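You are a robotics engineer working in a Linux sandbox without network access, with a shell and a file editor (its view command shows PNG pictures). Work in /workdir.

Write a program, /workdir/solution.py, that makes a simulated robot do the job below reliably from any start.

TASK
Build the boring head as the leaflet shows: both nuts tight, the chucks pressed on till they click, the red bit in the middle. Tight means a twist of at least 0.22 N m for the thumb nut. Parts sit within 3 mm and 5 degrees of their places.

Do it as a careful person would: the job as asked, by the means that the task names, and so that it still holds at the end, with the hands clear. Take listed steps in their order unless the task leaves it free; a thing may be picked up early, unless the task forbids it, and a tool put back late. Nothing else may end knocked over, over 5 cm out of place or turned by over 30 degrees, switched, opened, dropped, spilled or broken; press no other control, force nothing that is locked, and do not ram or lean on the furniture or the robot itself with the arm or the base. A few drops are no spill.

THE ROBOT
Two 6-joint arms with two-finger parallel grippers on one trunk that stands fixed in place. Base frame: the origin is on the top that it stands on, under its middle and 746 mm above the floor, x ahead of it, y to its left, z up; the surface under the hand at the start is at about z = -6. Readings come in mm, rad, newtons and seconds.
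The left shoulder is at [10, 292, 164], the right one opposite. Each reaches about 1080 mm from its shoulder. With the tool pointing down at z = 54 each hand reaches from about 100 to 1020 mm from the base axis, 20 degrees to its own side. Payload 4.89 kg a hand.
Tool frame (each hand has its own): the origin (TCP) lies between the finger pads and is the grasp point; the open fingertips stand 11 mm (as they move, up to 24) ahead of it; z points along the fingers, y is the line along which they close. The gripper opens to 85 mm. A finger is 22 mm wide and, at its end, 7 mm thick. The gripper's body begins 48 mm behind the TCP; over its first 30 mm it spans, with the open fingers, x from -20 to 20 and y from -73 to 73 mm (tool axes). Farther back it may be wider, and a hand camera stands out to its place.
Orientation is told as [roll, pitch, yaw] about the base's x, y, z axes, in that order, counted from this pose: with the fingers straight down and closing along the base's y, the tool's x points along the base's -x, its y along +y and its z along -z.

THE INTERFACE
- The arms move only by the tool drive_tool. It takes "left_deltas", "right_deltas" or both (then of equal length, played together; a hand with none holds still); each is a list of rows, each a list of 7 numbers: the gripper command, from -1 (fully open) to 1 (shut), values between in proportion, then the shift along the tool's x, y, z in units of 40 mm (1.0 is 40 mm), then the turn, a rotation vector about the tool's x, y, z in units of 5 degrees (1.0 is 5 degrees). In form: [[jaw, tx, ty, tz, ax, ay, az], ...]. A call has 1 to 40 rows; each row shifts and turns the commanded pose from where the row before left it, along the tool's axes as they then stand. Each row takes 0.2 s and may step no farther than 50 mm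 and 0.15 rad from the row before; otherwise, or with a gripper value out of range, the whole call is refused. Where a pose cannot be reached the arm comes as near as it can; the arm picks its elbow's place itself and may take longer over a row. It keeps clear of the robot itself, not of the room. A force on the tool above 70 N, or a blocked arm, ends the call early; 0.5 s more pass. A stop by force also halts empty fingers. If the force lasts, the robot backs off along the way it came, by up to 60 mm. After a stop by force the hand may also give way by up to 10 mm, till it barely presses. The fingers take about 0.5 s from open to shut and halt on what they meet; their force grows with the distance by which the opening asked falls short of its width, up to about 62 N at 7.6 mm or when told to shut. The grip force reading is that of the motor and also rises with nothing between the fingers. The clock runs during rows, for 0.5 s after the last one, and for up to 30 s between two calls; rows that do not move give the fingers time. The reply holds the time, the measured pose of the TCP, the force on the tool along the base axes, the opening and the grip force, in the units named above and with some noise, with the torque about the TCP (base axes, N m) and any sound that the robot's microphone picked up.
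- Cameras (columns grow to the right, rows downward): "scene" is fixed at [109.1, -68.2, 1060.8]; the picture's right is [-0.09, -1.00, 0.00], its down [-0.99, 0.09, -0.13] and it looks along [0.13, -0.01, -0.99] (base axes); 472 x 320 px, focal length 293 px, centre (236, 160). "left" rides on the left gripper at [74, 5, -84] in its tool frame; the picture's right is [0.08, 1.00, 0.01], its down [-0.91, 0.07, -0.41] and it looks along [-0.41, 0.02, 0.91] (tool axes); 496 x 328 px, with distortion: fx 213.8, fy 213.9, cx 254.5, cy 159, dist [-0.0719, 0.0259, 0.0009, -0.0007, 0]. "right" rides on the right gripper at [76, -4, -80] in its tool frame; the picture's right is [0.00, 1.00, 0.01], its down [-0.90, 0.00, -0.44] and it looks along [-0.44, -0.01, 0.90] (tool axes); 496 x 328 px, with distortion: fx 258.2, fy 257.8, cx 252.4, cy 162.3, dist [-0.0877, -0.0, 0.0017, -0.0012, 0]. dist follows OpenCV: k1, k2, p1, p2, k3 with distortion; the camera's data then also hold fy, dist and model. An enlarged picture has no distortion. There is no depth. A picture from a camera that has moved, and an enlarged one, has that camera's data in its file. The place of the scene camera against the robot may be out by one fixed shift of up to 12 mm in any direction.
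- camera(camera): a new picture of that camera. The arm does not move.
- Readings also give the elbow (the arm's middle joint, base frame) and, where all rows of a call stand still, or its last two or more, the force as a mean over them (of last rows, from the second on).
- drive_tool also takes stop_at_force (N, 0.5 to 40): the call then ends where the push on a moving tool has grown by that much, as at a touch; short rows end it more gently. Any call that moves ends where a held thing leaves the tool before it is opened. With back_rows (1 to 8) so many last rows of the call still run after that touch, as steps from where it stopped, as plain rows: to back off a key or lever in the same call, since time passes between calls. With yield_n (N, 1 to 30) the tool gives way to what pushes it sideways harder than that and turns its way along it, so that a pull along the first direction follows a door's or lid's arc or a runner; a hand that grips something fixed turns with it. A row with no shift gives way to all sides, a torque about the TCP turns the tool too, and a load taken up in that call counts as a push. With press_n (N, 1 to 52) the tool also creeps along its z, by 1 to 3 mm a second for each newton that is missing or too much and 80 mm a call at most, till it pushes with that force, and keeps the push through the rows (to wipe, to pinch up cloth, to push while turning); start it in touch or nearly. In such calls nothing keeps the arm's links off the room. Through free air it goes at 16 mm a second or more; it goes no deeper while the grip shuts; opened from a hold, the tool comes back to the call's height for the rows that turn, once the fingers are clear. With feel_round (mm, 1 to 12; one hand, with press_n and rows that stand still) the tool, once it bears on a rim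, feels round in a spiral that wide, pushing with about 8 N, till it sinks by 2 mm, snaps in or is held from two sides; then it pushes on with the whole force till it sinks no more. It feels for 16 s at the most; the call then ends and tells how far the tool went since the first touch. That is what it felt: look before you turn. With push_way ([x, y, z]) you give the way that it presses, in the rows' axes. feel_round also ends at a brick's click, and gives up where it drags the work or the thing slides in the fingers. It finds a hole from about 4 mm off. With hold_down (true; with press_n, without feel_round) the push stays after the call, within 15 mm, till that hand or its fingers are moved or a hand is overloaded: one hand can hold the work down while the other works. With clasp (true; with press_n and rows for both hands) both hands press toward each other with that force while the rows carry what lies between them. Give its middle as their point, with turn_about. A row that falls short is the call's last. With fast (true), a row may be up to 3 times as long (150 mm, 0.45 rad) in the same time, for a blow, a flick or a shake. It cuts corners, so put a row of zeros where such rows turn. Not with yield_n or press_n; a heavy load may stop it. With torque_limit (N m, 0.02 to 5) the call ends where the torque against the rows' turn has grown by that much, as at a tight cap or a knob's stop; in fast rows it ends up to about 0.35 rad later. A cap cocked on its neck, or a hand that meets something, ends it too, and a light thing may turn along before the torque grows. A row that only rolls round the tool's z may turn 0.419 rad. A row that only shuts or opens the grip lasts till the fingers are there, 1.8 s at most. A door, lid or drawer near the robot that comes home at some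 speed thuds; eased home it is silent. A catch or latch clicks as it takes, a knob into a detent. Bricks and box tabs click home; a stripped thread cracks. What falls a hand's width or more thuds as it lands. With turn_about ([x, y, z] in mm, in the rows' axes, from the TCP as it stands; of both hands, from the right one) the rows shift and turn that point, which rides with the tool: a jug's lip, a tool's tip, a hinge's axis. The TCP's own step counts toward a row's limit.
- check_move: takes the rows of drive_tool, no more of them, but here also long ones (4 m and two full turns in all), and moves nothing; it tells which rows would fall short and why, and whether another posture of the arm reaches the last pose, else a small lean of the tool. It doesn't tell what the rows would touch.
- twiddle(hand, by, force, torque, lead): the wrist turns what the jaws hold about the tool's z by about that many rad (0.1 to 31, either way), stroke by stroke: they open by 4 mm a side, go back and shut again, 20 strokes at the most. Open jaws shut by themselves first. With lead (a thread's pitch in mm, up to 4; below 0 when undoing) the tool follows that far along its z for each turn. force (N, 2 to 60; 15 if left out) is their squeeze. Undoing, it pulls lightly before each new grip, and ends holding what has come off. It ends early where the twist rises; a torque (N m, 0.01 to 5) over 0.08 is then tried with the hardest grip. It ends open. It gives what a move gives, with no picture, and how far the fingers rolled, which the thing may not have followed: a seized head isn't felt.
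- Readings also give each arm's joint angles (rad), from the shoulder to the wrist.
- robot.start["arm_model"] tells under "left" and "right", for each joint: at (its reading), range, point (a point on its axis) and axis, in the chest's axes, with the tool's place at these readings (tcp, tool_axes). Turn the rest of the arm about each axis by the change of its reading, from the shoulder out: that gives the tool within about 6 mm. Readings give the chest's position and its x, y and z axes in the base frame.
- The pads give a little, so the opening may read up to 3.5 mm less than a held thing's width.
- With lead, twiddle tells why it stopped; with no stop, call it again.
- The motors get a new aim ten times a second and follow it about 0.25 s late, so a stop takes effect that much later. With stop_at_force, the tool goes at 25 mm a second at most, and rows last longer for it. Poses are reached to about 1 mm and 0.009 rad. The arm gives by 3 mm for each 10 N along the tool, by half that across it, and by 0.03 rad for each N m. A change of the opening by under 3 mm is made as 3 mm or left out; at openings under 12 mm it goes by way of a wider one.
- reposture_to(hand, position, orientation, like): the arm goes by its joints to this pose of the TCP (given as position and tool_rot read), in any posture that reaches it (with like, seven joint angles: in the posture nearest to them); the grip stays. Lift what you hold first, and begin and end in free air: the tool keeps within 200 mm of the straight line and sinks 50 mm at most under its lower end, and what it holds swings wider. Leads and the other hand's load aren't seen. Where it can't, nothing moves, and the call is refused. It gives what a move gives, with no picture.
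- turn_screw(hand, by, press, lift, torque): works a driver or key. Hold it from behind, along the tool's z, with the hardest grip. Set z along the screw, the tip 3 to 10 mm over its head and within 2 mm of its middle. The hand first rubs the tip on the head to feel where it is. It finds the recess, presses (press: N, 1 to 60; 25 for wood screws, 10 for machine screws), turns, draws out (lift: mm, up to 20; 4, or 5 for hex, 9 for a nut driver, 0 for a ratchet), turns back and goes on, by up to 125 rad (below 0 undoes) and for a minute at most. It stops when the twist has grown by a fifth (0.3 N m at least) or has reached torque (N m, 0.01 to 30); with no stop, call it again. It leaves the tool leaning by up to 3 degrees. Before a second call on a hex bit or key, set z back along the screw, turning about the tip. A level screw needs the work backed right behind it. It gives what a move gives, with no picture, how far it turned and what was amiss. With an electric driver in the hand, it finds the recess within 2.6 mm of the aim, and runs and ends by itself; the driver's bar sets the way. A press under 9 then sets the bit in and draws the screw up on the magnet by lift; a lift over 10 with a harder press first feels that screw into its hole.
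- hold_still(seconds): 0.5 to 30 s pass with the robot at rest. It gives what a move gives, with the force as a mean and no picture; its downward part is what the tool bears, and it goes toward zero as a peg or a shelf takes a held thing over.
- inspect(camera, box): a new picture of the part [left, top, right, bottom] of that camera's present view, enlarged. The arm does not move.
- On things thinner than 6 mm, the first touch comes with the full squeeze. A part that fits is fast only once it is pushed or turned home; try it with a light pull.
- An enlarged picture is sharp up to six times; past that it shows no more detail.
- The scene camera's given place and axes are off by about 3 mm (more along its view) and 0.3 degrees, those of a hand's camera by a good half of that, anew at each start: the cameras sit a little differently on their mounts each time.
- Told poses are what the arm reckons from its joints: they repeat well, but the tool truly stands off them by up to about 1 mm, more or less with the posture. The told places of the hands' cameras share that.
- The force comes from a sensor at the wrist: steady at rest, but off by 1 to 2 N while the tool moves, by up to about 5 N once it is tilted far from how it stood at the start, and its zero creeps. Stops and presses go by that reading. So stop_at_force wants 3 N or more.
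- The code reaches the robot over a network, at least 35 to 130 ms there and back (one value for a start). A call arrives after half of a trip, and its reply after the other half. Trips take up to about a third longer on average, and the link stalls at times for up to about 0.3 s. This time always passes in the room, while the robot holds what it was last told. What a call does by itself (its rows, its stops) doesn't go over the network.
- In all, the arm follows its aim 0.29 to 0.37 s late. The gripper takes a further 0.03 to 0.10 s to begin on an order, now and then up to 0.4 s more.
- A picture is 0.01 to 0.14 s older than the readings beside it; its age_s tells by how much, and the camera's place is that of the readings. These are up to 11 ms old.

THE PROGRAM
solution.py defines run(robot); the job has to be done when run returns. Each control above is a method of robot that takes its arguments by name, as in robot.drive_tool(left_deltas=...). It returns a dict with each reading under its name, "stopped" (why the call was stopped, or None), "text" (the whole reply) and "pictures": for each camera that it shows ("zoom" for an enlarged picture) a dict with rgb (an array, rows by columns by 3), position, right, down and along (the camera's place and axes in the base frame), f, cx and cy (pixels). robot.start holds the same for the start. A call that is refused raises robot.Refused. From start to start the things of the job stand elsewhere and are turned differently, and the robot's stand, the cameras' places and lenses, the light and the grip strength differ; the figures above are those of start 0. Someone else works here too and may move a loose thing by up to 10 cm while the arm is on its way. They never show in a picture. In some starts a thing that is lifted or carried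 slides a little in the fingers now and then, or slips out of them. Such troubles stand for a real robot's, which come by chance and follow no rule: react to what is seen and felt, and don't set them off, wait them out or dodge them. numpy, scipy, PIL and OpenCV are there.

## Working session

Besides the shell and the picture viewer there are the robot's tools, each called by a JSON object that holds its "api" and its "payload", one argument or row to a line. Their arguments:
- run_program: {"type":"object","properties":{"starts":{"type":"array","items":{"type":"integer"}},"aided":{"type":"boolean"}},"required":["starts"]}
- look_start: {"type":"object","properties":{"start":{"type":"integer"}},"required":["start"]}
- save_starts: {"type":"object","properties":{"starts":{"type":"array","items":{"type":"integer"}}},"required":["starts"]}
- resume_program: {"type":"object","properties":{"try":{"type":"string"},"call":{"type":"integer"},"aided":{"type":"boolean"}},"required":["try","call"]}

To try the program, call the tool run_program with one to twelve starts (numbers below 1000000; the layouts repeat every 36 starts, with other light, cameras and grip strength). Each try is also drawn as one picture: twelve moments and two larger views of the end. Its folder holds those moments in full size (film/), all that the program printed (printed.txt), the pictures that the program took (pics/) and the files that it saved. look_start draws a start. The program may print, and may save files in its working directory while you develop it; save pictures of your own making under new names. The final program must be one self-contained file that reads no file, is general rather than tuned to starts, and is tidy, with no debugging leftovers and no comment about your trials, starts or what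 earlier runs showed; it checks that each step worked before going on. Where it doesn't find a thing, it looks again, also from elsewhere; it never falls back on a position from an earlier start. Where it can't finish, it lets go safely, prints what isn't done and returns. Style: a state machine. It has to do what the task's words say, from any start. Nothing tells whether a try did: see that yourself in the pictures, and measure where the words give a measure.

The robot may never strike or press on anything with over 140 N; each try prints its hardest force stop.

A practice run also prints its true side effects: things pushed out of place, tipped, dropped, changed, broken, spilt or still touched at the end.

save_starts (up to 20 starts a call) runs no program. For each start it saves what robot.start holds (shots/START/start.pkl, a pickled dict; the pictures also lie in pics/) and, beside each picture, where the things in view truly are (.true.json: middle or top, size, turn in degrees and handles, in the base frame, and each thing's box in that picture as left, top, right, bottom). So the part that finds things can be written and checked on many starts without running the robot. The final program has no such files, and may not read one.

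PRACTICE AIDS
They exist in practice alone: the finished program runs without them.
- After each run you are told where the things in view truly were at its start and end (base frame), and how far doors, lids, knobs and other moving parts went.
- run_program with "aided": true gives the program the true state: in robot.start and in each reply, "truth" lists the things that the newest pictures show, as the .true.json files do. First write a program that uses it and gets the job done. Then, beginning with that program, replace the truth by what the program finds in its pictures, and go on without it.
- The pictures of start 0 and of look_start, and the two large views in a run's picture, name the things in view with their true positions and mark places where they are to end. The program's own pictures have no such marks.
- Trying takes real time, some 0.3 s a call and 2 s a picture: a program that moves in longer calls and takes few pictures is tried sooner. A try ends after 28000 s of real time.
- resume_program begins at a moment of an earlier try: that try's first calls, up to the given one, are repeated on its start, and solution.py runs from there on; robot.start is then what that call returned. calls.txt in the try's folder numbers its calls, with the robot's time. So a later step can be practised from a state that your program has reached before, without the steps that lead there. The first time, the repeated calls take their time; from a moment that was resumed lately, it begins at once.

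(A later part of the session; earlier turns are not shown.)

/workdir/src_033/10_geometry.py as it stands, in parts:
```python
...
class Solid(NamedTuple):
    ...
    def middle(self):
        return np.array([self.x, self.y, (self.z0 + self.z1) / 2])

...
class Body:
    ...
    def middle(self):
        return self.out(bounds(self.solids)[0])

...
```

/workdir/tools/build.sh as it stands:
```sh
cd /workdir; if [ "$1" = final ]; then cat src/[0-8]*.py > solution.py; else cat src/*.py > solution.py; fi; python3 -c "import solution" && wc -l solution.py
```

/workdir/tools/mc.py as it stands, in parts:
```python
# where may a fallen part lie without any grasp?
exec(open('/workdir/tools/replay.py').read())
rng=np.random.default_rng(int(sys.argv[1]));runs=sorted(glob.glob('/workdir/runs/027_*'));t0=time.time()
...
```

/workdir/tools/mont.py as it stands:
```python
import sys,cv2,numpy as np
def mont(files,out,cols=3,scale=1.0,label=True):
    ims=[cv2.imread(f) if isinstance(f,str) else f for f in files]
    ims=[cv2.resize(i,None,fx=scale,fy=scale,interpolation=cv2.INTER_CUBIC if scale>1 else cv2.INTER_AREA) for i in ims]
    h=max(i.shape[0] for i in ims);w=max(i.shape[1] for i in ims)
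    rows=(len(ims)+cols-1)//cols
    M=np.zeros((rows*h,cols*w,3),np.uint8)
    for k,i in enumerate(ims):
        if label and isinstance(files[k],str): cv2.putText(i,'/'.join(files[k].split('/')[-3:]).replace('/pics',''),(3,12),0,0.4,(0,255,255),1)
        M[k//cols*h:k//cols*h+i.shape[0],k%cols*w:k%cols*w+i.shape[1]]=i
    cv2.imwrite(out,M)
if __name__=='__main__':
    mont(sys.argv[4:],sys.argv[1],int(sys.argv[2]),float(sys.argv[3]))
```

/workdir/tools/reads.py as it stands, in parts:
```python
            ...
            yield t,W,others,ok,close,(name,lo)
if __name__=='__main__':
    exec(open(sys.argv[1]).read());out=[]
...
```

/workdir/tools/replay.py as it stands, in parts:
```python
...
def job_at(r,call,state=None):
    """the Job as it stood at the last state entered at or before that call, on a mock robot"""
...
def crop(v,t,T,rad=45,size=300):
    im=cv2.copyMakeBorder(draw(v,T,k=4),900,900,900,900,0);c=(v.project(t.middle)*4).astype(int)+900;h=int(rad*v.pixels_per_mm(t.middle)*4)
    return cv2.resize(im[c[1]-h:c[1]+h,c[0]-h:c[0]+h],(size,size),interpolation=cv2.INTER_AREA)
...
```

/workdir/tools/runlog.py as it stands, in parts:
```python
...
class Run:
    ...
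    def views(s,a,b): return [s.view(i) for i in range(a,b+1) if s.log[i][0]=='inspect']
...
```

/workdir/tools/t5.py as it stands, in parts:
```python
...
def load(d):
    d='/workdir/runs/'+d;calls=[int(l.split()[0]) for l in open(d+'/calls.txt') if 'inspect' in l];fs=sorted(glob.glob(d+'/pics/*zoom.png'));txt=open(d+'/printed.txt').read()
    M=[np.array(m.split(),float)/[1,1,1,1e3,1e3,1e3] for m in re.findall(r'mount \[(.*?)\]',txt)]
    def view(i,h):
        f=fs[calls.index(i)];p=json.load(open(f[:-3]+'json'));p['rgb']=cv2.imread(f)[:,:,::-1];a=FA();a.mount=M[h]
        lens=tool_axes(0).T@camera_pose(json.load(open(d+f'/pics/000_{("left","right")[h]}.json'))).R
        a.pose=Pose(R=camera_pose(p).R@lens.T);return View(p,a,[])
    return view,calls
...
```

```bash
cd /workdir; cat src/25_robot.py src/40_arm.py src/50_planning.py | head -570
```

```text
# ---------------------------------------------------------------- the robot's shape

UPPER_ARM, FOREARM, WRIST_ASIDE, WRIST_LINK, TOOL_LENGTH = 425.0, 392.0, 133.9, 100.0, 242.0
JOINT_LOW = np.array([-2.85, -1.55, 0.25, -1.05, 0.3, -2.95])
JOINT_HIGH = np.array([2.85, 1.85, 2.74, 4.65, 2.8, 2.95])
WIDE_OPEN = 85.0
TRUNK = [Body(Pose(), [tube(114, -12, 20), tube(100, 20, 80), box(180, 66, 76, 130, -21, -5)]),
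         Body(Pose([10, 0, 120], turn(Y, -20 * DEG)), [box(60, 44, 0, 700)]),
         *(Body(Pose([60, y, 0]), [tube(150, -12, 20), tube(130, 20, 100), tube(124, 100, 240)]) for y in (-420, 420))]
FOOT_PLATES = [Body(Pose([60, y, 0]), [box(200, 200, -12, 0)]) for y in (-420, 420)]


def fingertip(opening):
    """How far the fingertips stand ahead of the TCP."""
    return float(np.interp(opening, [0, 10, 25, 40, 55, 70, 85], [23.8, 24, 23.8, 22.3, 19.9, 16, 10.7]))


def finger_solids(opening):
    """The fingers in the tool's frame: the four solids of their ends first, then links and palm."""
    tip, inner, outer = fingertip(opening), opening / 2, 63 + opening / 8.5
    pieces = [(22, inner, inner + 7, tip - 6, tip), (22, inner, inner + 13, tip - 38, tip - 6),
              (38, inner + 2, inner + 34, tip - 62, tip - 38), (40, inner + 2, outer, -85, tip - 62)]
    return [box(width, y1 - y0, z0, z1, 0, side * (y0 + y1) / 2)
            for width, y0, y1, z0, z1 in pieces for side in (-1, 1)] + [box(40, 80, -85, -48)]


def link_body(start, end, radius):
    return Body(Pose(start, swing(Z, end - start)), [tube(2 * radius, 0, round(norm(end - start)))])


class Linkage:
    """The kinematics of the arm on one side: 1 is left, -1 is right."""

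    def __init__(self, side):
        self.side, self.shoulder = side, np.array([60.0, 420.0 * side, 164.0])

    def plane(self, q1):
        """The level directions along the arm and toward the side on which its wrist sits."""
        c, s = np.cos(q1), np.sin(q1)
        return np.array([c, -self.side * s, 0]), np.array([-s, -self.side * c, 0])

    def chain(self, q):
        ahead, aside = self.plane(q[0])
        upper, fore, link = (ahead * np.sin(a) + Z * np.cos(a) for a in np.cumsum([q[1], q[2], np.pi / 2 - q[3]]))
        elbow = self.shoulder + UPPER_ARM * upper
        return aside, elbow, elbow + FOREARM * fore, link

    def tool_at(self, q):
        aside, _, wrist, link = self.chain(q)
        z = self.side * cross(link, aside) * np.sin(q[4]) + aside * np.cos(q[4])
        x = turn(z, -self.side * q[5]) @ -link
        return Pose(wrist + WRIST_ASIDE * aside + WRIST_LINK * link + TOOL_LENGTH * z, np.c_[x, cross(z, x), z])

    def links(self, q):
        """Start, end and radius of each link, from the shoulder out."""
        aside, elbow, wrist, link = self.chain(q)
        second = wrist + WRIST_ASIDE * aside
        return [(self.shoulder, self.shoulder + 212 * aside, 64),
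                (self.shoulder + 138 * aside, elbow + 138 * aside, 58),
                (elbow - 50 * aside, elbow + 212 * aside, 64),
                (elbow, wrist, 48),
                (wrist - 60 * aside, second, 42),
                (second - 60 * link, second + WRIST_LINK * link, 42)]

    def joints(self, pose, leeway=0.0):
        """The joint angles for a pose of the tool, or None where it is out of reach."""
        d = pose.p - TOOL_LENGTH * pose.z - self.shoulder
        if norm(d[:2]) < WRIST_ASIDE + 40:
            return None
        q1 = wrap(-self.side * heading(d) - np.arcsin(WRIST_ASIDE / norm(d[:2])))
        ahead, aside = self.plane(q1)
        link = self.side * unit(cross(aside, pose.z))
        out, up = (d - WRIST_LINK * link) @ ahead, (d - WRIST_LINK * link)[2]
        q3 = np.arccos(np.clip((out ** 2 + up ** 2 - UPPER_ARM ** 2 - FOREARM ** 2) / (2 * UPPER_ARM * FOREARM), -1, 1))
        q2 = np.arctan2(out, up) - np.arctan2(FOREARM * np.sin(q3), UPPER_ARM + FOREARM * np.cos(q3))
        q4 = q2 + q3 + np.arctan2(link[2], link @ ahead)
        q6 = -self.side * np.arctan2(link @ pose.R[:, 1], -link @ pose.R[:, 0])
        q = np.array([q1, q2, q3, q4, angle_between(pose.z, aside), q6])
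        return q if np.all((JOINT_LOW - leeway < q) & (q < JOINT_HIGH + leeway)) else None


# ---------------------------------------------------------------- the arms

ROW_SHIFT, GENTLE_SHIFT, ROW_TWIST, ROWS_PER_CALL = 40.0, 25.0, 0.14, 40


class Setback(Exception):
    """A move or a step did not go as planned."""


class Load(NamedTuple):
    """A held part, its pose in the tool's frame and its width between the pads."""
    part: Thing
    hold: Pose
    width: float

    def tool_for(self, pose):
        return pose * self.hold.inv()


class Arm(Linkage):
    """An arm with its hand and camera.

    mount corrects the camera's told place (shift and turn in the tool's axes), and offset
    brings the arm's told positions into line with the other arm's at the housing.
    """

    def __init__(self, robot, name, side):
        super().__init__(side)
        self.robot, self.name, self.load, self.other = robot, name, None, None
        self.mount, self.offset, self.calibrated, self.clicked = np.zeros(6), np.zeros(3), False, False
        self.note(robot.start)
        self.asked = min(self.opening, WIDE_OPEN)
        self.optics = robot.camera(camera=name)["pictures"][name]
        self.lens = self.pose.inv() * camera_pose(self.optics)

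    def note(self, reply):
        self.pose = Pose(reply[f"{self.name}_position"] + self.offset, tool_axes(*reply[f"{self.name}_tool_rot"][::-1]))
        self.q = np.delete(reply[f"{self.name}_joint angles"], 2)
        self.opening = reply[f"{self.name}_opening"]
        self.stopped = reply["stopped"] or ""
        self.clicked |= "heard: snap" in reply["text"]
        if self.load:
            part = self.load.part
            part.pose = self.pose * self.load.hold
            if self.opening < self.load.width - 4.5:
                self.load = None
                raise Setback(f"the {part.kind.name} has slipped from the fingers")

    def rows(self, poses):
        steps = [a.inv() * b for a, b in zip([self.pose] + poses, poses)]
        return [np.r_[1 - 2 * self.asked / WIDE_OPEN, s.p / 40, rotvec(s.R) / (5 * DEG)].tolist() for s in steps]

    def can_follow(self, poses):
        poses = poses[::-(len(poses) // ROWS_PER_CALL + 1)][::-1]
        return "every row is in reach" in self.robot.check_move(**{f"{self.name}_deltas": self.rows(poses)})["text"]

    def drive(self, poses, **options):
        rows = self.rows(poses)
        for first in range(0, len(rows), ROWS_PER_CALL):
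            self.note(self.robot.drive_tool(**{f"{self.name}_deltas": rows[first:first + ROWS_PER_CALL]}, **options))
            if self.stopped:
                break

    def follow(self, poses, opening=None):
        """Goes through free air and comes to rest at the last pose."""
        self.asked = self.asked if opening is None else opening
        self.drive(poses + poses[-1:])
        if self.stopped or norm(self.pose.p - poses[-1].p) > 25:
            raise Setback(f"the {self.name} hand did not get where it was sent ({self.stopped or 'out of reach'})")

    def move(self, goal):
        self.follow(self.pose.steps_to(goal, GENTLE_SHIFT, ROW_TWIST))

    def rise(self, height):
        self.move(self.pose.shifted(height * Z))

    def feel(self, goal, force=4.0, step=2.0):
        """Goes slowly toward the goal; tells whether it touched something on the way."""
        self.drive(self.pose.steps_to(goal, step, ROW_TWIST), stop_at_force=force)
        return bool(self.stopped)

    def press(self, force, poses=None, feel_round=0):
        """Pushes straight down; the hand gives way to the sides, or else feels around for a hole."""
        options = {"feel_round": feel_round} if feel_round else {"yield_n": 2}
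        self.drive(poses or 12 * [self.pose], press_n=force, push_way=(-Z @ self.pose.R).tolist(), **options)

    def grip(self, opening):
        self.asked, self.load = opening, None
        self.drive([self.pose])

    def twiddle(self, by, lead, **options):
        self.note(self.robot.twiddle(hand=self.name, by=by, lead=lead, **options))
        self.asked = self.opening

    @lru_cache(None)
    def hand(self, opening):
        """The solids of the hand in the tool's frame."""
        x, y, z = self.lens.p
        return tuple(finger_solids(opening) + [tube(84, -285, -78), box(34, 50, -115, -68, -39),
                                               box(38, 36, z - 30, z + 6, x + 4, y), box(x, 30, z - 40, z - 5, x / 2)])

    @lru_cache(None)
    def hand_points(self, opening):
        """Points on the hand, and for each a 0 if it lies on the fingers' ends, else a 1."""
        ends = np.vstack([s.surface(4) for s in self.hand(opening)[:4]])
        rest = np.vstack([s.surface(11) for s in self.hand(opening)[4:]])
        return np.vstack([ends, rest]), np.r_[np.zeros(len(ends)), np.ones(len(rest))]

    def bodies(self, pose=None, margin=0):
        """The links and the hand, as they stand or as they would with the tool at a pose."""
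        links = self.links(self.joints(pose) if pose else self.q)
        hand = Body(pose or self.pose, self.hand(round(self.opening)))
        return [link_body(start, end, radius + margin) for start, end, radius in links] + [hand]

    def picture(self, frame):
        reply = self.robot.inspect(camera=self.name, box=[int(round(edge)) for edge in frame])
        fingers = Body(self.pose, finger_solids(self.load.width if self.load else self.opening))
        blockers = [fingers] + TRUNK + FOOT_PLATES + self.bodies()[:2] + self.other.bodies()
        return View(reply["pictures"]["zoom"], self, blockers)

    def look(self, point, radius):
        """An enlarged picture of what lies within the radius of a point."""
        optics, local = self.optics, (self.pose * self.lens).into(point)
        size = np.array(optics["rgb"].shape[1::-1])
        ray = local[:2] / local[2]
        middle = [optics["cx"], optics["cy"]] + optics["f"] * ray * (1 + optics["dist"][0] * ray @ ray)
        half = size * np.clip(radius * optics["f"] * np.hypot(1, norm(ray)) / local[2] / size[1], 1 / 12, 1 / 2)
        middle = np.clip(middle, half, size - half)
        return self.picture([*(middle - half), *(middle + half)])

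    def look_around(self):
        """Four enlarged pictures that cover what the camera sees ahead of the fingers."""
        size = np.tile(self.optics["rgb"].shape[1::-1], 2)
        return [self.picture(size * [x, y, x + 0.45, y + 0.42]) for x in (0.08, 0.47) for y in (0.0, 0.32)]


# ---------------------------------------------------------------- planning

CRUISE_GAP, ARM_GAP, LINK_GAP, CRUISE_FLOOR, HOVER = 12.0, 12.0, 24.0, 72.0, 55.0
DETOURS = ((360, 140), (450, -200))
SKEWS = np.array([0, 12, -12, 24, -24]) * DEG
# Ways to look at a point: the tool's pitch and the line of sight's slant to the fingers in degrees, and a cost.
VANTAGES = ((18, 14, 0), (0, 22, 1), (-22, 22, 2), (22, 5, 3), (45, 22, 3), (40, 8, 4))
LOW_VANTAGES = ((-40, 22, 0), (-28, 34, 1), (-30, 24, 3))
PARK_BEARINGS = np.array([-18, -7, 5, 17, 40, 65, 95, 125]) * DEG


class Aim(NamedTuple):
    """A pose for the tool, and the one in free air to which the hand comes first, as wide as the opening."""
    tool: Pose
    hover: Pose
    opening: float = WIDE_OPEN


class Plan(NamedTuple):
    """An aim for a grasp, with its cost, its load and whether that can go straight to the seat."""
    cost: float
    tool: Pose
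    hover: Pose
    grip: Grip
    opening: float
    load: Load
    direct: bool = False


def grasps(part, grip, most_lean=50, step=15):
    """The tool's poses for a grip on a part as it lies: all around a round one, along or aslant to a long one."""
    spins = heading(Z @ part.pose.R) + np.arange(0, 360, step) * DEG
    if part.kind.large:
        spins = np.array([45, 135, 225, 315] if grip.roll else [0, 180]) * DEG
    for spin, lean, aside in product(spins, {grip.lean, -grip.lean}, {grip.aside, -grip.aside}):
        axes = tool_axes(spin, lean * DEG) @ turn(Z, grip.roll * DEG)
        back = [aside, 0, fingertip(grip.width * part.scale) - grip.beyond * part.scale]
        tool = part.pose * Pose(grip.height * part.scale * Z - axes @ back, axes)
        if angle_between(tool.z, -Z) < most_lean * DEG:
            yield tool


class Trip:
    """The search for a way from where the hand is to a goal; each sort of route is a list of poses, or None."""

    LEVERS = np.array([700, 700, 600, 350, 300, 120])

    def __init__(self, space, goal, opening):
        self.space, self.arm, self.opening = space, space.arm, opening
        self.ends = self.start, self.goal = space.arm.pose, goal
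        self.rooms = np.array([space.room(end, opening) for end in self.ends])

    def apart(self, pose):
        return np.array([norm((pose.p - end.p)[:2]) for end in self.ends])

    def is_clear(self, pose):
        """Whether there is room at a pose; near the ends, little more is asked for than there is at them."""
        return self.space.room(pose, self.opening) > min(CRUISE_GAP, *(self.rooms + 0.1 * self.apart(pose) - 3))

    def is_aloft(self, pose):
        """Whether the hand points down and is high enough to pass over what may lie on the table unseen."""
        heights = [end.p[2] - 5 for end in self.ends] + 0.25 * self.apart(pose)
        return pose.z[2] < -0.4 and pose.p[2] > min(self.space.scene.table + 2 * CRUISE_FLOOR, *heights)

    def swings(self, stops, height):
        """Poses from stop to stop at one height, with all joints turning evenly."""
        joints = [self.arm.joints(Pose([*stop.p[:2], height], stop.R), 0.15) for stop in stops]
        if any(q is None for q in joints):
            return []
        steps = [q for a, b in zip(joints, joints[1:]) for q in np.linspace(a, b, int(np.abs(b - a).max() / 0.125) + 2)]
        return [Pose([*pose.p[:2], height], pose.R) for pose in map(self.arm.tool_at, steps)]

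    def plain_route(self):
        """Up, across and down, as low as may be."""
        vias = [[]] + [[Pose([x, y * self.arm.side, 0], tool_axes(0))] for x, y in DETOURS]
        low, high = sorted(end.p[2] for end in self.ends)
        heights = [*(high + np.array([0, 35, 70, 120, 190, 280])), *np.arange(low, high, 45)[::-1]]
        for via, height in product(vias, heights):
            across = self.swings([self.start, *via, self.goal], height)
            poses = through([self.start, *across, self.goal], ROW_SHIFT, ROW_TWIST)
            if across and all(map(self.is_clear, poses)):
                return poses
        return None

    def steps(self, q, target):
        return list(np.linspace(q, target, int(norm((target - q) * self.LEVERS) / 16) + 2)[1:])

    def advance(self, q, target):
        """The joint angles up to which the straight way toward the target is free."""
        for step in self.steps(q, target):
            pose = self.arm.tool_at(step)
            if not (self.is_aloft(pose) and self.is_clear(pose)):
                break
            q = step
        return q

    def winding_route(self):
        """Found by growing trees of joint moves from both ends till they meet."""
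        ends = [self.arm.joints(end, 0.15) for end in self.ends]
        if any(q is None for q in ends) or self.rooms[1] < 0:
            return None
        low, high = np.maximum(np.min(ends, 0) - 0.7, JOINT_LOW), np.minimum(np.max(ends, 0) + 0.7, JOINT_HIGH)
        trees = [[[q]] for q in ends]
        for number, target in enumerate(np.random.default_rng(0).uniform(low, high, (300, 6))):
            for tree in trees[::1 if number % 2 else -1]:
                branch = tree[norm((np.array([b[-1] for b in tree]) - target) * self.LEVERS, axis=1).argmin()]
                target = self.advance(branch[-1], target)
                tree.append(branch + [target])
            there, back = trees[0][-1], trees[1][-1]
            if np.allclose(there[-1], back[-1]):
                poses = map(self.arm.tool_at, self.straightened(there + back[-2::-1]))
                return through([self.start, *poses, self.goal], ROW_SHIFT, ROW_TWIST)
        return None

    def straightened(self, corners):
        """Small steps along the corners of a way, cutting across wherever that is free."""
        for last in range(len(corners) - 1, 0, -1):
            if last == 1 or np.allclose(self.advance(corners[0], corners[last]), corners[last]):
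                return self.steps(corners[0], corners[last]) + self.straightened(corners[last:])
        return []


class Space:
    """The room in which an arm can move, with one part left out and the other hand at some pose.

    All of the hand but the fingers' ends counts as thicker by the margin,
    and the links keep an extra gap to the table and the things on it.
    """

    def __init__(self, arm, scene, without=None, other_at=None, margin=4.0):
        self.arm, self.scene, self.other_at, self.margin = arm, scene, other_at, margin
        self.other_arm = arm.other.bodies(other_at, ARM_GAP)
        self.bodies = scene.besides(without) + scene.fixtures + TRUNK + self.other_arm
        self.middles, self.radii = np.array([b.middle for b in self.bodies]), np.array([b.radius for b in self.bodies])

    def gaps(self, tool, opening, load=None, leeway=0.0):
        """The free room at points all over the hand, the outer links and the load."""
        q = self.arm.joints(tool, leeway)
        if q is None:
            return np.array([-99.0])
        points, bulky = self.arm.hand_points(round(opening))
        needs = self.margin * bulky
        if load:
            carried = load.part.at(load.hold).surface(8)
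            points, needs = np.vstack([points, carried]), np.r_[needs, np.zeros(len(carried))]
        links = self.arm.links(q)
        points = tool.out(points)
        gaps = np.min([link_body(*link).distance(points) for link in links[:2]], axis=0)
        for start, end, radius in links[2:]:
            inset = 0.6 * radius * unit(end - start)
            points = np.vstack([points, np.linspace(start + inset, end - inset, 9)])
            needs, gaps = np.r_[needs, 9 * [radius]], np.r_[gaps, 9 * [999]]
        extra = LINK_GAP * (needs > self.margin)
        gaps = np.minimum(gaps, points[:, 2] - self.scene.table - extra)
        apart = np.sqrt((points ** 2).sum(1) - 2 * self.middles @ points.T + (self.middles ** 2).sum(1)[:, None] + 1e-6)
        for body in compress(self.bodies, (apart - needs - extra).min(1) < self.radii + 20):
            gaps = np.minimum(gaps, body.distance(points, needs + extra + 20) - extra * isinstance(body, Thing))
        return gaps - needs

    def crowding(self, tool, opening, least):
        """A cost for how near things come to the hand; infinite where they come nearer than the least."""
        gaps = self.gaps(tool, opening)
        return np.sqrt(np.sum(ramp(gaps, 7, 0) ** 2)) / 2 if gaps.min() > least else np.inf

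    def nearness(self, tool, opening):
        """A cost for coming within the berth that the robot keeps around its shoulders."""
        points = tool.out(self.arm.hand_points(round(opening))[0])
        shoulders = TRUNK[2:] + self.arm.bodies(tool)[:1] + self.other_arm[:1]
        return 40 * ramp(min(body.distance(points, 40).min() for body in shoulders), 34, 18)

    def room(self, tool, opening):
        """The least free room around the arm and its load."""
        return self.gaps(tool, opening, self.arm.load, 0.15).min()

    def effort(self, tool, q=None):
        """A cost for the joints' way to a pose."""
        goal = self.arm.joints(tool)
        return np.inf if goal is None else 0.4 * np.abs(goal - (self.arm.q if q is None else q)).max()

    def reach(self, aims):
        """Takes the hand to the hover of the first aim that the arm can get to; returns that aim, or None."""
        aims, again = tee(aims)
        for route, choice in ((Trip.plain_route, aims), (Trip.winding_route, islice(again, 4))):
            for aim in choice:
                poses = route(Trip(self, aim.hover, aim.opening))
                if poses and self.arm.can_follow(poses + [aim.tool]):
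                    self.arm.follow(poses, None if self.arm.load else aim.opening)
                    return aim
        return None

    def withdraw(self, height):
        """Lifts the hand by the height, or by as much of it as is free: straight up, or else back along the fingers."""
        arm, start = self.arm, self.arm.pose
        least = min(self.room(start, arm.opening), 5) - 3
        for lift, way in product(np.arange(height, 0, -20), (Z, start.z / min(start.z[2], -0.5))):
            poses = start.steps_to(start.shifted(lift * way), GENTLE_SHIFT, ROW_TWIST)
            if all(self.room(pose, arm.opening) > least for pose in poses) and arm.can_follow(poses):
                return arm.follow(poses)

    def parking(self, *points):
        """A pose off to the side, turned so that the shoulder leaves the room over the points free."""
        def room(pose):
            return min([170] + [body.distance(point + np.outer(np.arange(0, 400, 40), Z), 200).min()
                                for body, point in product(arm.bodies(pose)[1:], points)])

        def is_off_wall(pose):
            return all(wall.distance(body.surface(40)).min() > 25 for body in arm.bodies(pose))

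        arm, wall = self.arm, self.scene.fixtures[0]
        poses = [Pose(arm.shoulder + turn(Z, a) @ [335, 0, 240], tool_axes(a)) for a in arm.side * PARK_BEARINGS]
        poses[1:] = takewhile(is_off_wall, poses[1:])
        return max(poses[:4][-1:] + poses, key=room)

    def vantage(self, point, distance, yaw, pitch, slant):
        """The tool's pose from which the camera sees the point at a slant from the fingers' direction."""
        axes = tool_axes(yaw, pitch)
        return Pose(point - axes @ (self.arm.lens.p + distance * turn(Y, -slant) @ Z), axes)

    def face(self, point, distance, vantages=VANTAGES, away_from=None):
        """Brings the camera to where it sees the point, if asked from another side than a given eye."""
        options = []
        for yaw, (pitch, slant, cost), farther in product(range(0, 360, 30), vantages, (0, 1, 2)):
            tool = self.vantage(point, distance + 80 * farther, yaw * DEG, pitch * DEG, slant * DEG)
            if away_from is None or angle_between(tool.out(self.arm.lens.p) - point, away_from - point) > 20 * DEG:
                options.append((cost + 1.5 * farther + self.effort(tool), tool))
        tools = (tool for _, tool in sorted(options, key=lambda option: option[0])
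                 if self.gaps(tool, WIDE_OPEN).min() > CRUISE_GAP and self.in_sight(point, tool))
        return self.reach(Aim(tool, tool) for tool in islice(tools, 20))

    def in_sight(self, point, tool):
        own = [link_body(*link) for link in self.arm.links(self.arm.joints(tool))[:2]]
        points, eye = point + circle(18, 10), tool.out(self.arm.lens.p)
        return not any(body.hides(points, eye).any() for body in own + TRUNK + self.arm.other.bodies())

    def way_in(self, tool, opening):
        """A pose from which the hand can go straight to the given one: over it, behind it, or None."""
        for way in (Z, -tool.z):
            if all(self.gaps(tool.shifted(d * way), opening).min() > 0.3 for d in (8, 20, 35, HOVER)):
                return tool.shifted(HOVER * way)
        return None

    def handiest(self, tools, opening, height, q=None):
        """Those of the tool's poses at which there is room for the hand from some height on, the best first."""
        costs = {t: self.effort(t, q) + self.crowding(t.shifted(height * Z), opening, 0) for t in tools}
        return sorted((t for t in costs if costs[t] < np.inf), key=lambda t: costs[t] + self.nearness(t, opening))

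    def seatings(self, load, poses, q=None):
        """The tool's poses for the load at one of the poses, the best first."""
        return self.handiest(map(load.tool_for, poses), load.width + 8, 2.5, q)

    def free_spots(self, part):
        """Places with room all around, near a part's way to the housing; new ones if it is laid again and again."""
        near = (part.middle + self.scene.bench.p) / 2
        spots = Chart.GRID[::7, ::7][cv2.erode(self.scene.top.astype(np.uint8), np.ones((41, 41)))[::7, ::7] > 0]
        spots = spots + self.scene.table * Z
        room = np.min([body.distance(spots + 10 * Z, 200) - (70 if body in TRUNK or body.radius > 200 else 0)
                       for body in self.bodies], axis=0)
        costs = norm(spots - near, axis=1) / 8 - np.minimum(room, 65)
        costs[norm(spots - self.arm.shoulder, axis=1) < 340] += 999
        for spot in part.laid_at[1:][-3:]:
            costs[norm((spots - spot)[:, :2], axis=1) < 80] = np.inf
        for _ in range(7):
            spot = spots[costs.argmin()]
            costs[norm(spots - spot, axis=1) < 100] = np.inf
            yield spot

    def set_downs(self, load, tool, spots):
        """The ways to lay the load on one of the spots, the handiest rest first: its number and the tool's pose."""
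        spin = heading(Z @ load.hold.R)
        for (number, tilt), spot in product(enumerate(load.part.kind.rests), spots):
            axes = turn(Y, tilt) @ turn(Z, wrap(spin, np.pi) * load.part.kind.large - spin)
            if angle_between(load.tool_for(Pose(R=axes)).z, -Z) > 52 * DEG or not stable(load.part.kind, tilt):
                continue
            poses = [load.part.at(Pose(R=turn(Z, yaw * DEG) @ axes)).resting(spot).pose for yaw in range(0, 360, 30)]
            goals = self.seatings(load, poses, self.arm.joints(tool, 0.15))
            for goal in islice((goal for goal in goals if self.is_handy(load.part.at(goal * load.hold))), 3):
                yield number, goal

    def is_handy(self, part):
        """Whether there is ample room for a part and for the best grip that it allows as it lies."""
        if any(gap_between(body, part) < 12 for body in self.bodies):
            return False
        for grip in GRIPS[part.kind]:
            tools = [tool for tool in grasps(part, grip) if abs(tool.R[2, 1]) < 0.1]
            if tools:
                return any(all(self.gaps(tool.spun(part.middle, angle).shifted(4 * Z), grip.width + 14).min() > 4.3
                               for angle in SKEWS[:3]) for tool in tools)
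        return False

    def plans(self, part, seat_poses):
        """Grasps of a part, the best first; where good ones are few, also tight ones and ones askew to it."""
        plans = self.options(part, seat_poses, 15, [0])
        if part.troubles + len(part.laid_at) > 1 or sum(plan.cost < 45 for plan in plans) < 4:
            tight = Space(self.arm, self.scene, None, self.other_at, 0)
            more = tight.options(part, seat_poses, 5, SKEWS if part.pose.tilt > 45 * DEG else [0])
            plans += [plan._replace(cost=plan.cost + 15) for plan in more]
        return sorted(plans, key=lambda plan: plan.cost)

    def options(self, part, seat_poses, step, skews):
        """Grasps with which a part can go to its seat or be laid down; one that is askew turns it as it shuts."""
        plans, around = [], Space(self.arm, self.scene, part, self.other_at)
        spots, outlooks = list(around.free_spots(part)), {}
        for skew, grip in product(skews, GRIPS[part.kind]):
            costs = np.array([plan.cost for plan in plans])
            if sum(costs < grip.cost + 2) > 4 or skew and sum(costs < 55) > 20:
                break
            for plan in sorted(self.approaches(part, grip, step, skew), key=lambda plan: plan.cost)[:16]:
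                key = (grip, *np.round(8 * plan.load.hold.z))
                if key not in outlooks:
                    outlooks[key] = around.outlook(plan.load, plan.tool, seat_poses, spots)
                if outlooks[key] < np.inf:
                    plans.append(plan._replace(cost=plan.cost + outlooks[key], direct=outlooks[key] == 0))
        return plans

    def approaches(self, part, grip, step, skew):
        """The grasps of one sort for which there is room."""
        around, width = Space(self.arm, self.scene, part, self.other_at, self.margin), grip.width * part.scale
        turned = part.at(part.pose.spun(part.out(grip.height * Z), skew))
        plays = np.minimum((26, 18, 11) if skew else (14, 8, 4.5), WIDE_OPEN - 0.1 - width)
        for tool in (t for t in grasps(turned, grip, 62, step) if around.gaps(t, width).min() > 0.2):
            cost, opening = min((self.crowding(tool, width + play, 0.3) + 14 / play, width + play) for play in plays)
            hover = cost < np.inf and self.way_in(tool, opening)
            if hover:
                cost += grip.cost + self.effort(tool) + self.nearness(tool, opening) + 20 * abs(skew)
                cost += 8 * abs(tool.R[2, 1]) + 20 * ramp(angle_between(tool.z, -Z), 48 * DEG, 62 * DEG)
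                yield Plan(cost, tool, hover, grip, opening, Load(part, tool.inv() * turned.pose, width))

    def outlook(self, load, tool, seat_poses, spots):
        """The cost of what follows a grasp: none if it leads straight to the seat."""
        most_lean = (32 if stable(load.part.kind, 0) else 50) * DEG
        if angle_between(load.hold.z, -Z) < most_lean and self.seatings(load, seat_poses):
            return 0
        return 10 + 15 * next(self.set_downs(load, tool, spots), [np.inf])[0]
```

```bash
cd /workdir; cat src/90_dev.py; cat exp/chaos.py; cat tools/replay.py
```

```text
# ================================================================ development harness
import pickle, time, traceback, sys, re
np.set_printoptions(precision=1, suppress=True, linewidth=220)
LIMIT, MOST_CALLS = 3600, 2000
class _Rec:
    def __init__(s, robot):
        s.robot, s.Refused, s.start, s.log, s.t = robot, robot.Refused, robot.start, [], 0
        s.keep('start', {}, robot.start)
    def keep(s, name, k, r):
        r = dict(r)
        r['pictures'] = {n: dict(p, rgb=cv2.imencode('.png', p['rgb'])[1]) for n, p in r.get('pictures', {}).items() if name in ('camera', 'inspect')}
        s.log.append((name, k, r)); s.t = r.get('time_s', s.t)
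    def __getattr__(s, name):
        def call(**k):
            if s.t > LIMIT or len(s.log) > MOST_CALLS or 'JOB' in globals() and (JOB.setbacks > 9 or JOB.steps > 200): raise SystemError('dev limit')
            r = getattr(s.robot, name)(**k); s.keep(name, k, r)
            h = 'left' if 'left_deltas' in k or k.get('hand') == 'left' else 'right'
            if name == 'check_move':
                if 'every row' not in r['text']: print('     x', len(k[h+'_deltas']), r['text'][:150].replace('\n', ' '))
            elif name in ('drive_tool', 'twiddle'):
                ex = [l for l in r['text'].split('\n') if not l.startswith(('left_', 'right_', 'chest', 'head pan', 'time_s', 'left joints', 'right joints', 'stopped', 'stops so far')) and l != r['stopped']]
                o = ' '.join(f'{a[:5]}{b:.0f}' for a, b in k.items() if a in ('press_n', 'feel_round', 'stop_at_force'))
                st = re.sub(r'stopped in row \d+ \(\w+ hand\): |; the commanded pose.*', '', r['stopped'] or ''); st = 'TOUCH' if 'as much as was asked' in st else 'SANK' if 'it sank' in st else st[:110]
                if ex or o or st: print(f"  #{len(s.log)-1} {name[:2]} {o} p{np.array(r[h+'_position'])} F{np.array(r[h+'_ft_force']).round().astype(int)} o{r[h+'_opening']}", st, re.sub(r'the \w+ tool went since the first touch', '', str(ex or ''))[:200])
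            return r
        return call
def _t(t): return f"{t.kind.name} {t.score:.2f} {t.middle} t{t.pose.tilt/DEG:.0f} y{t.pose.yaw/DEG:.0f}"
_N = {'ball bearing':BEARING,'geared spindle':SPINDLE,'thumb nut':NUT,'quick chuck':CHUCK,'gear cover':COVER,'thick washer':WASHER,'red dowel bit':RED_BIT,'black dowel bit':BLACK_BIT}
def _true(p):
    t = next((e[2].get('truth') for e in JOB.robot.log[::-1] if e[0] == 'drive_tool'), None) or []
    t = [x for x in (t['things'] if isinstance(t, dict) else t) if _N.get(x['name']) is p.kind]
    if not t: return ''
    x = min(t, key=lambda x: norm(x['centre'] - p.middle)); return f"TRUE{x['centre'] - p.middle} t{x['tilt']}"
def _wrap(cls, name, before=None, after=None):
    f = getattr(cls, name)
    def g(self, *a, **k):
        b = before(self, *a) if before else None
        r = f(self, *a, **k)
        if after: after(self, r, b, *a)
        return r
    setattr(cls, name, g)
_SC = []
for _s in State:
    if _s is not State.END:
        _wrap(Job, _s.name.lower(), lambda j, n=_s.name: (_SC.append((len(j.robot.log)-1, n, len(j.scene.todo), [(t.kind.name, t.pose.p, t.pose.R, t.scale, t.score, t in j.scene.seated, t is j.part) for t in j.scene.things])), n != 'CHOOSE' and print(f"{j.robot.t:.0f}s #{len(j.robot.log)-1} >{n} {j.arm.name[0]} {j.part.kind.name if j.part else ''}")))
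_wrap(Job, 'calibrate', None, lambda j, r, b: print('   mount', j.arm.mount * [1, 1, 1, 1000, 1000, 1000], 'offset', j.arm.offset, f's {j.scene.scale:.4f}', j.housing.pose.p))
_wrap(Scene, 'doubt', lambda s, p: print('DOUBT: ', _t(p)))
_wrap(Job, 'touch', None, lambda j, r, b, p, *a: print(f'   touch {r:+.2f}'))
_wrap(Scene, 'find_small', lambda s, *v: list(s.things), lambda s, r, b, v, n, *a: print('   found', '; '.join(_t(t) for t in s.things if t not in b or n == 10 and t.kind.large), 'LACKS', [k.name for k in GRIPS if s.lacks(k)]))
_wrap(Scene, 'confirm', lambda s, p, v: p.middle, lambda s, r, b, p, v: print('   confirm', _t(p), 'moved', p.middle - b, _true(p)))
_wrap(Space, 'plans', lambda *a: time.process_time(), lambda s, r, b, *a: print(f'   plans {len(r)} {time.process_time()-b:.1f}s', *[f'{p.cost:.1f} {tuple(p.grip)[:4]} o{p.opening:.0f} {p.direct}' for p in r[:1]]))
_wrap(Job, 'pick', lambda j: print(f'   PLAN {j.plan.cost:.0f} {tuple(j.plan.grip)[:4]} o{j.plan.opening:.0f} lean{angle_between(j.plan.tool.z, -Z)/DEG:.0f} skew{norm(rotvec((j.plan.tool*j.plan.load.hold).R@j.part.pose.R.T))/DEG:.0f}'))
_wrap(Job, 'insert', None, lambda j, r, b: r is State.FASTEN and print('   foot-home', j.part.kind.name, j.part.pose.p - j.on_seat(j.seat.home)))
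_wrap(Job, 'check', None, lambda j, r, b: print('   checked', _true(j.part)))
_fit = fit
def fit(thing, *a, **k):
    p = thing.pose.p; r = _fit(thing, *a, **k)
    if sys._getframe(1).f_code.co_name in ('check', 'calibrate', 'find_bearing_on'): print('   fit', sys._getframe(1).f_code.co_name, _t(r), 'moved', r.pose.p - p)
    return r
def run(robot):
    rec = _Rec(robot); t0 = time.time()
    try:
        global JOB; JOB = Job(rec); JOB.run()
    except Exception:
        traceback.print_exc(file=sys.stdout)
    print(f'END sim {rec.t:.0f}s real {time.time()-t0:.0f}s cpu {time.process_time():.0f}s')
    pickle.dump(rec.log, open('log.pkl', 'wb')); pickle.dump(_SC, open('scenes.pkl', 'wb')); print('\n' * 3000)

# experiment: parts are laid on odd faces first, and let go at random while carried
LIMIT = 5200
MOST_CALLS = 3000
WANT = []; RNG = None; DROPS = [0]; FLIP = {}
_sd = Space.set_downs
def _set_downs(s, load, tool, spots):
    if not WANT:
        yield from _sd(s, load, tool, spots); return
    k = load.part.kind; old = k.rests; k.rests = np.array([WANT[0][1]]) * DEG
    g = _sd(s, load, tool, spots); first = next(g, None); k.rests = old
    if first:
        yield first; yield from g
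Space.set_downs = _set_downs
_sp = Job.seat_poses
Job.seat_poses = lambda j: [] if WANT else _sp(j)
_choose = Job.choose
def _ch(j):
    global RNG
    if RNG is None:
        RNG = np.random.default_rng(int(abs(j.housing.pose.p[0]) * 1000))
        WANT.extend([[(BEARING, 90), (NUT, 90)], [(NUT, 90), (NUT, 180)], [(BEARING, 90), (CHUCK, 180)]][RNG.integers(3)] if FLIPS else [])
    while WANT:
        k = WANT[0][0]; c = [t for t in j.scene.loose(k) if t.score > SURE]
        p = FLIP.setdefault(k, min(c, key=lambda t: norm(t.middle - [330, 0, 0]), default=None))
        if p in c and not p.troubles:
            j.part = p; return State.EXAMINE
        WANT.pop(0)
    return _choose(j)
Job.choose = _ch
_wrap(Job, 'lay_down', None, lambda j, r, b: WANT and (print('FLIPPED:', _t(j.part)), WANT.pop(0), j.part.laid_at.clear()))
_follow = Arm.follow
def _fo(a, poses, opening=None):
    if a.load and not WANT and DROPS[0] < 8 and not getattr(a.load.part, 'dropped', 0) and not JOB.setbacks and RNG.random() < min(0.2, 0.04 + 0.008 * len(poses)):
        DROPS[0] += 1; part = a.load.part; part.dropped = 1; i = RNG.integers(len(poses))
        rows = a.rows((poses + 2 * poses[-1:])[:i + 3])
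        for r in rows[i + 1:]: r[0] = 1 - 2 * min(a.load.width + 9, 85) / 85
        a.note(a.robot.drive_tool(**{f"{a.name}_deltas": rows[:40]}))
        print('DROPPED:', _t(part)); a.grip(85 if part.kind.large else 0)
        raise Setback('let go')
    return _follow(a, poses, opening)
Arm.follow = _fo
FLIPS = False
exec(open('/workdir/tools/runlog.py').read())
_m=open('/workdir/tools/mock.py').read();exec(_m[_m.index('from scipy'):_m.index("if __name__")])
KK={k.name:k for k in list(globals().values()) if isinstance(k,Kind)}
KK["stand"]=BOARD;ORDER=[s.kind for s in SEATS+[MOUNTED_SEAT]]
def job_at(r,call,state=None):
    """the Job as it stood at the last state entered at or before that call, on a mock robot"""
    S=pickle.load(open(r.d+'/scenes.pkl','rb'));c,n,todo,th=[e for e in S if e[0]<=call and state in(None,e[1])][-1]
    st=dict(r.start,pictures={'left':r.reply(1)['pictures']['left'],'right':r.reply(2)['pictures']['right']})
    rb=Mock(st);j=Job(rb);sc=j.scene;sc.table,sc.scale=r.table,r.scale;sc.todo=SEATS[len(SEATS)-todo:]
    for k,p,R,s,q,seated,me in th:
        t=Thing(KK[k],Pose(p,R),s);t.score=q;sc.things.append(t)
        if seated: sc.seated.append(t)
        if me: j.part=t
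    sc.seated.sort(key=lambda t:(ORDER.index(t.kind),j.housing.into(t.middle)[0]))
    sc.place_bench(Pose(j.housing.pose.p,attitude(wrap(j.housing.pose.yaw-np.pi/2,np.pi))))
    e=next(e[2] for e in r.log[c::-1] if 'left_position' in e[2])
    for a in j.arms:
        rb.P[a.name]=Pose(e[a.name+'_position'],tool_axes(*e[a.name+'_tool_rot'][::-1]));a.calibrated=True
    for a in j.arms:a.note(rb.reply())
    return j
def top(j,c,half=130,extra=(),k=2.5):
    g=np.arange(-half,half,1/k);P=np.stack(np.meshgrid(c[0]-g,c[1]-g,indexing='ij'),-1).reshape(-1,2);H=np.zeros(len(P))
    for z in (2,5,9,15,22,28,45,70,100,160):
        for b in j.scene.things+j.scene.fixtures+TRUNK:
            H[b.distance(np.c_[P,np.full(len(P),j.scene.table+z)],1)<0]=z
    im=cv2.applyColorMap((np.sqrt(H/160)*255).astype(np.uint8).reshape(len(g),-1),cv2.COLORMAP_VIRIDIS)
    for pts,col in extra:
        for p in pts: cv2.circle(im,(int((c[1]-p[1]+half)*k),int((c[0]-p[0]+half)*k)),1,col,-1)
    return im
def crop(v,t,T,rad=45,size=300):
    im=cv2.copyMakeBorder(draw(v,T,k=4),900,900,900,900,0);c=(v.project(t.middle)*4).astype(int)+900;h=int(rad*v.pixels_per_mm(t.middle)*4)
    return cv2.resize(im[c[1]-h:c[1]+h,c[0]-h:c[0]+h],(size,size),interpolation=cv2.INTER_AREA)
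def who(sp,tool,opening=85,load=None):
    B=sp.bodies;out=[]
    if sp.arm.joints(tool,.15) is None: return 'ik',sp.arm.joints(tool,9)
    g=sp.gaps(tool,opening,load,.15);i=int(g.argmin());M,R=sp.middles,sp.radii;w='self/table'
    for k,b in enumerate(B):
        sp.bodies=B[:k]+B[k+1:];sp.middles=np.delete(M,k,0);sp.radii=np.delete(R,k)
        if sp.gaps(tool,opening,load,.15)[i]>g[i]+.01: w=getattr(getattr(b,'kind',0),'name',f'body{k-len(B)}')
    sp.bodies,sp.middles,sp.radii=B,M,R
    return round(g[i]),w,(f'link{(i-len(g)+36)//9+2}' if i>=len(g)-36 else 'hand')
def holding(name,call,side,width):
    r=Run(name);j=job_at(r,call,'INSERT');a=j.arm=j.arms[side];a.load=Load(j.part,a.pose.inv()*j.part.pose,width*r.scale);j.robot.o[a.name]=a.opening=a.asked=a.load.width;return r,j,a
def why(sp,goal,opening):
    start=sp.arm.pose;ends=[(e.p[:2],sp.room(e,opening)) for e in (start,goal)];print('start',start.p,sp.arm.q,'ends',[round(e[1],1) for e in ends],who(sp,start,opening,sp.arm.load),'goal q',sp.arm.joints(goal))
    least=lambda pose:min(CRUISE_GAP,*(gap+.1*norm(pose.p[:2]-xy)-3 for xy,gap in ends))
    for h in max(start.p[2],goal.p[2])+np.array([0,35,70,120,190,280]):
        ac=sp.swings([start,goal],h);P=through([start,*ac,goal],ROW_SHIFT,ROW_TWIST)
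        bad=[(i,p.p.round(),who(sp,p,opening,sp.arm.load),round(least(p))) for i,p in enumerate(P) if sp.room(p,opening)<=least(p)]
        print('  h',round(h),len(ac),len(P),len(bad),bad[:2])
```

```bash
cd /workdir; export OMP_NUM_THREADS=1 OPENBLAS_NUM_THREADS=1; sh tools/build.sh; cat tools/runlog.py; cat > tools/peers.py <<'EOF'
exec(open('/workdir/tools/replay.py').read())
def peers():
    out=[]
    for name in ('024_start18','027_start90','028_start82','033_start126','033_start129'):
        r=Run(name);S=pickle.load(open(r.d+'/scenes.pkl','rb'))
        idx=[i for i,e in enumerate(S) if e[1]=='PEER'][:3]
        for i in idx:
            c=S[i][0];nxt=S[i+1][0];j=job_at(r,c,'PEER');V=r.views(c+1,nxt+1)
            true=name[-2:] in('18','90','26') and norm(j.part.middle[:2]-[461,96])<10
            out.append((name,j,V,true))
    return out
if __name__=='__main__':
    ims=[]
    for name,j,V,true in peers():
        print(name,j.part.middle,len(V),true)
        for v in (V*2)[:2]:
            im=crop(v,j.part,[],40,230).copy();cv2.putText(im,name[-3:]+(' T' if true else ''),(3,14),0,.5,(0,0,255),1);ims.append(im)
    ims+=[ims[0]*0]*(-len(ims)%6)
    cv2.imwrite('/workdir/out/peers.png',np.vstack([np.hstack(ims[i:i+6]) for i in range(0,len(ims),6)]))
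EOF
python3 tools/peers.py
```

```text
1986 solution.py
exec(open('/workdir/tools/env.py').read())
import re
class Run:
    class Refused(Exception): pass
    def __init__(s,d):
        s.d=d=glob.glob(f'/workdir/runs/{d}')[0];s.log=pickle.load(open(d+'/log.pkl','rb'));s.start=s.log[0][2];s.txt=open(d+'/printed.txt').read()
        s.arms={'left':Arm(s,'left',1),'right':Arm(s,'right',-1)};l,r=s.arms.values();l.other,r.other=r,l
        m=re.findall(r'mount \[(.*?)\] offset \[(.*?)\] s (\S+) \[(.*?)\]',s.txt);f=lambda t:np.array(t.split(),float)
        for a,e in zip((l,r),m): a.mount=f(e[0])/[1,1,1,1e3,1e3,1e3];a.offset=f(e[1]);s.scale=float(e[2]);s.hp=f(e[3]);s.table=s.hp[2]
    def reply(s,i):
        r=dict(s.log[i][2]);r['pictures']={n:dict(p,rgb=cv2.imdecode(p['rgb'],1)) for n,p in r['pictures'].items()};return r
    def camera(s,camera): return s.reply(1 if camera=='left' else 2)
    def inspect(s,**k): return s.reply(s.i)
    def view(s,i):
        while s.log[i][0]!='inspect': i-=1
        s.i=i
        for a in s.arms.values(): a.note(next(e[2] for e in s.log[i::-1] if a.name+'_position' in e[2]))
        a=s.arms[s.log[i][1]['camera']];v=a.picture([0]*4);v.tool=a.pose;v.i=i;return v
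    def views(s,a,b): return [s.view(i) for i in range(a,b+1) if s.log[i][0]=='inspect']
    def truth(s,i):
        t=s.log[i][2].get('truth',[]);t=t['things'] if isinstance(t,dict) else t
        return [true_thing(x,s.scale) for x in t if x['name'] in NAMES]
    def near(s,v,kind=None):
        return min((t for t in s.truth(v.i) if kind in(None,t.kind)),key=lambda t:norm(v.project(t.middle)-v.size/2))Traceback (most recent call last):
  File "/workdir/tools/peers.py", line 14, in <module>
    for name,j,V,true in peers():
                         ~~~~~^^
  File "/workdir/tools/peers.py", line 8, in peers
    c=S[i][0];nxt=S[i+1][0];j=job_at(r,c,'PEER');V=r.views(c+1,nxt+1)
                              ~~~~~~^^^^^^^^^^^^
  File "<string>", line 9, in job_at
AttributeError: 'Run' object has no attribute 'table'
```

```bash
cd /workdir; for r in 024_start18 027_start90 028_start82; do grep -m2 "mount" runs/$r/printed.txt; done; cat tools/env.py | head -40
```

```text
   mount [-2.7 -0.3  2.5  0.6  2.2 -0.4] offset [0. 0. 0.] s 1.0279 [271.2   5.6  -6.4]
   mount [-0.4 -1.7 -2.6  1.9  0.6 -6.2] offset [-0.3 -0.3  0.1] s 1.0279 [271.2   5.6  -6.4]
   mount [-1.6  0.3 -3.6  1.3  1.8 -0.1] offset [0. 0. 0.] s 1.0354 [255.5  25.1  -5.7]
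   mount [-0.   1.7 -3.5  1.1  1.6  2. ] offset [0.3 1.5 0. ] s 1.0354 [255.5  25.1  -5.7]
import sys,glob,pickle,time,json
sys.path.insert(0,'/workdir/tools')
from mont import mont
for f in sorted(glob.glob('/workdir/src/[0-8]*.py')): exec(compile(open(f).read(),f,'exec'))
np.set_printoptions(precision=2,suppress=True,linewidth=200)
cv2.setNumThreads(1)
NAMES={'ball bearing':BEARING,'geared spindle':SPINDLE,'thumb nut':NUT,'quick chuck':CHUCK,'gear cover':COVER,'thick washer':WASHER,'red dowel bit':RED_BIT,'black dowel bit':BLACK_BIT}
def draw(v,things,others=(),k=2,block=False):
    im=cv2.resize(v.rgb[:,:,::-1],None,fx=k,fy=k,interpolation=cv2.INTER_CUBIC)
    if block:
        g=np.stack(np.meshgrid(np.arange(4,v.size[0]-4,6),np.arange(4,v.size[1]-4,6)),-1).reshape(-1,2);c=v.camera;d=np.c_[(g-v.centre)/v.f,np.ones(len(g))]@c.R.T;P=c.p+d*(-c.p[2]/d[:,2:])
        for a in g[~v.shows(P)]: cv2.circle(im,tuple((a*k).astype(int)),1,(255,0,255),-1)
    for t in things:
        for a in v.project(v.outline(t,[o for o in others if o is not t])[0]):cv2.circle(im,tuple(np.round((a*k+(k-1)/2)*16).astype(int)),10,(0,255,0),-1,cv2.LINE_AA,4)
    return im
class FA:
    def __init__(s): s.mount=np.zeros(6);s.offset=np.zeros(3)
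def views_from(log,names=None):
    arms={'left':FA(),'right':FA()};vs=[]
    for e in log:
        if names and e['name'] not in names: continue
        p=dict(e['pic'])
        if p['rgb'].ndim<3:p['rgb']=cv2.imdecode(p['rgb'],1)
        a=arms[e['hand']];a.pose=Pose(e['p'],e['R']);sd=1 if e['hand']=='left' else -1;L=Linkage(sd);O=Linkage(-sd)
        b=TRUNK+[Body(a.pose,finger_solids(e['open']))]+[link_body(*l) for l in L.links(np.delete(e['q'],2))[:2]+O.links(O.joints(Pose([380,-sd*520,400],tool_axes(0))))[:2]]
        vs.append(View(p,a,b))
    return vs,arms
def true_thing(t,s):
    R=attitude(t['yaw']*DEG,t['tilt']*DEG);return Thing(NAMES[t['name']],Pose(np.array(t['centre'])-R[:,2]*t['size'][2]/2,R),s)
```

```bash
cd /workdir; export OMP_NUM_THREADS=1 OPENBLAS_NUM_THREADS=1; grep -n -i "offset\|calibrate housing" runs/024_start18/printed.txt | head; sed -i "s/'024_start18',//" tools/peers.py; python3 tools/peers.py
```

```text
027_start90 [461.35   6.7   26.28] 2 False
027_start90 [461.24  95.92  27.72] 2 True
028_start82 [123.51  71.8   27.96] 2 False
028_start82 [186.44 298.41  28.93] 2 False
028_start82 [385.77 377.45  26.82] 2 False
033_start126 [237.99 182.3   25.18] 2 False
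033_start129 [179.72 341.29  22.4 ] 2 False
033_start129 [174.23 238.83  21.91] 2 False
033_start129 [459.2  155.3   22.76] 2 False
```

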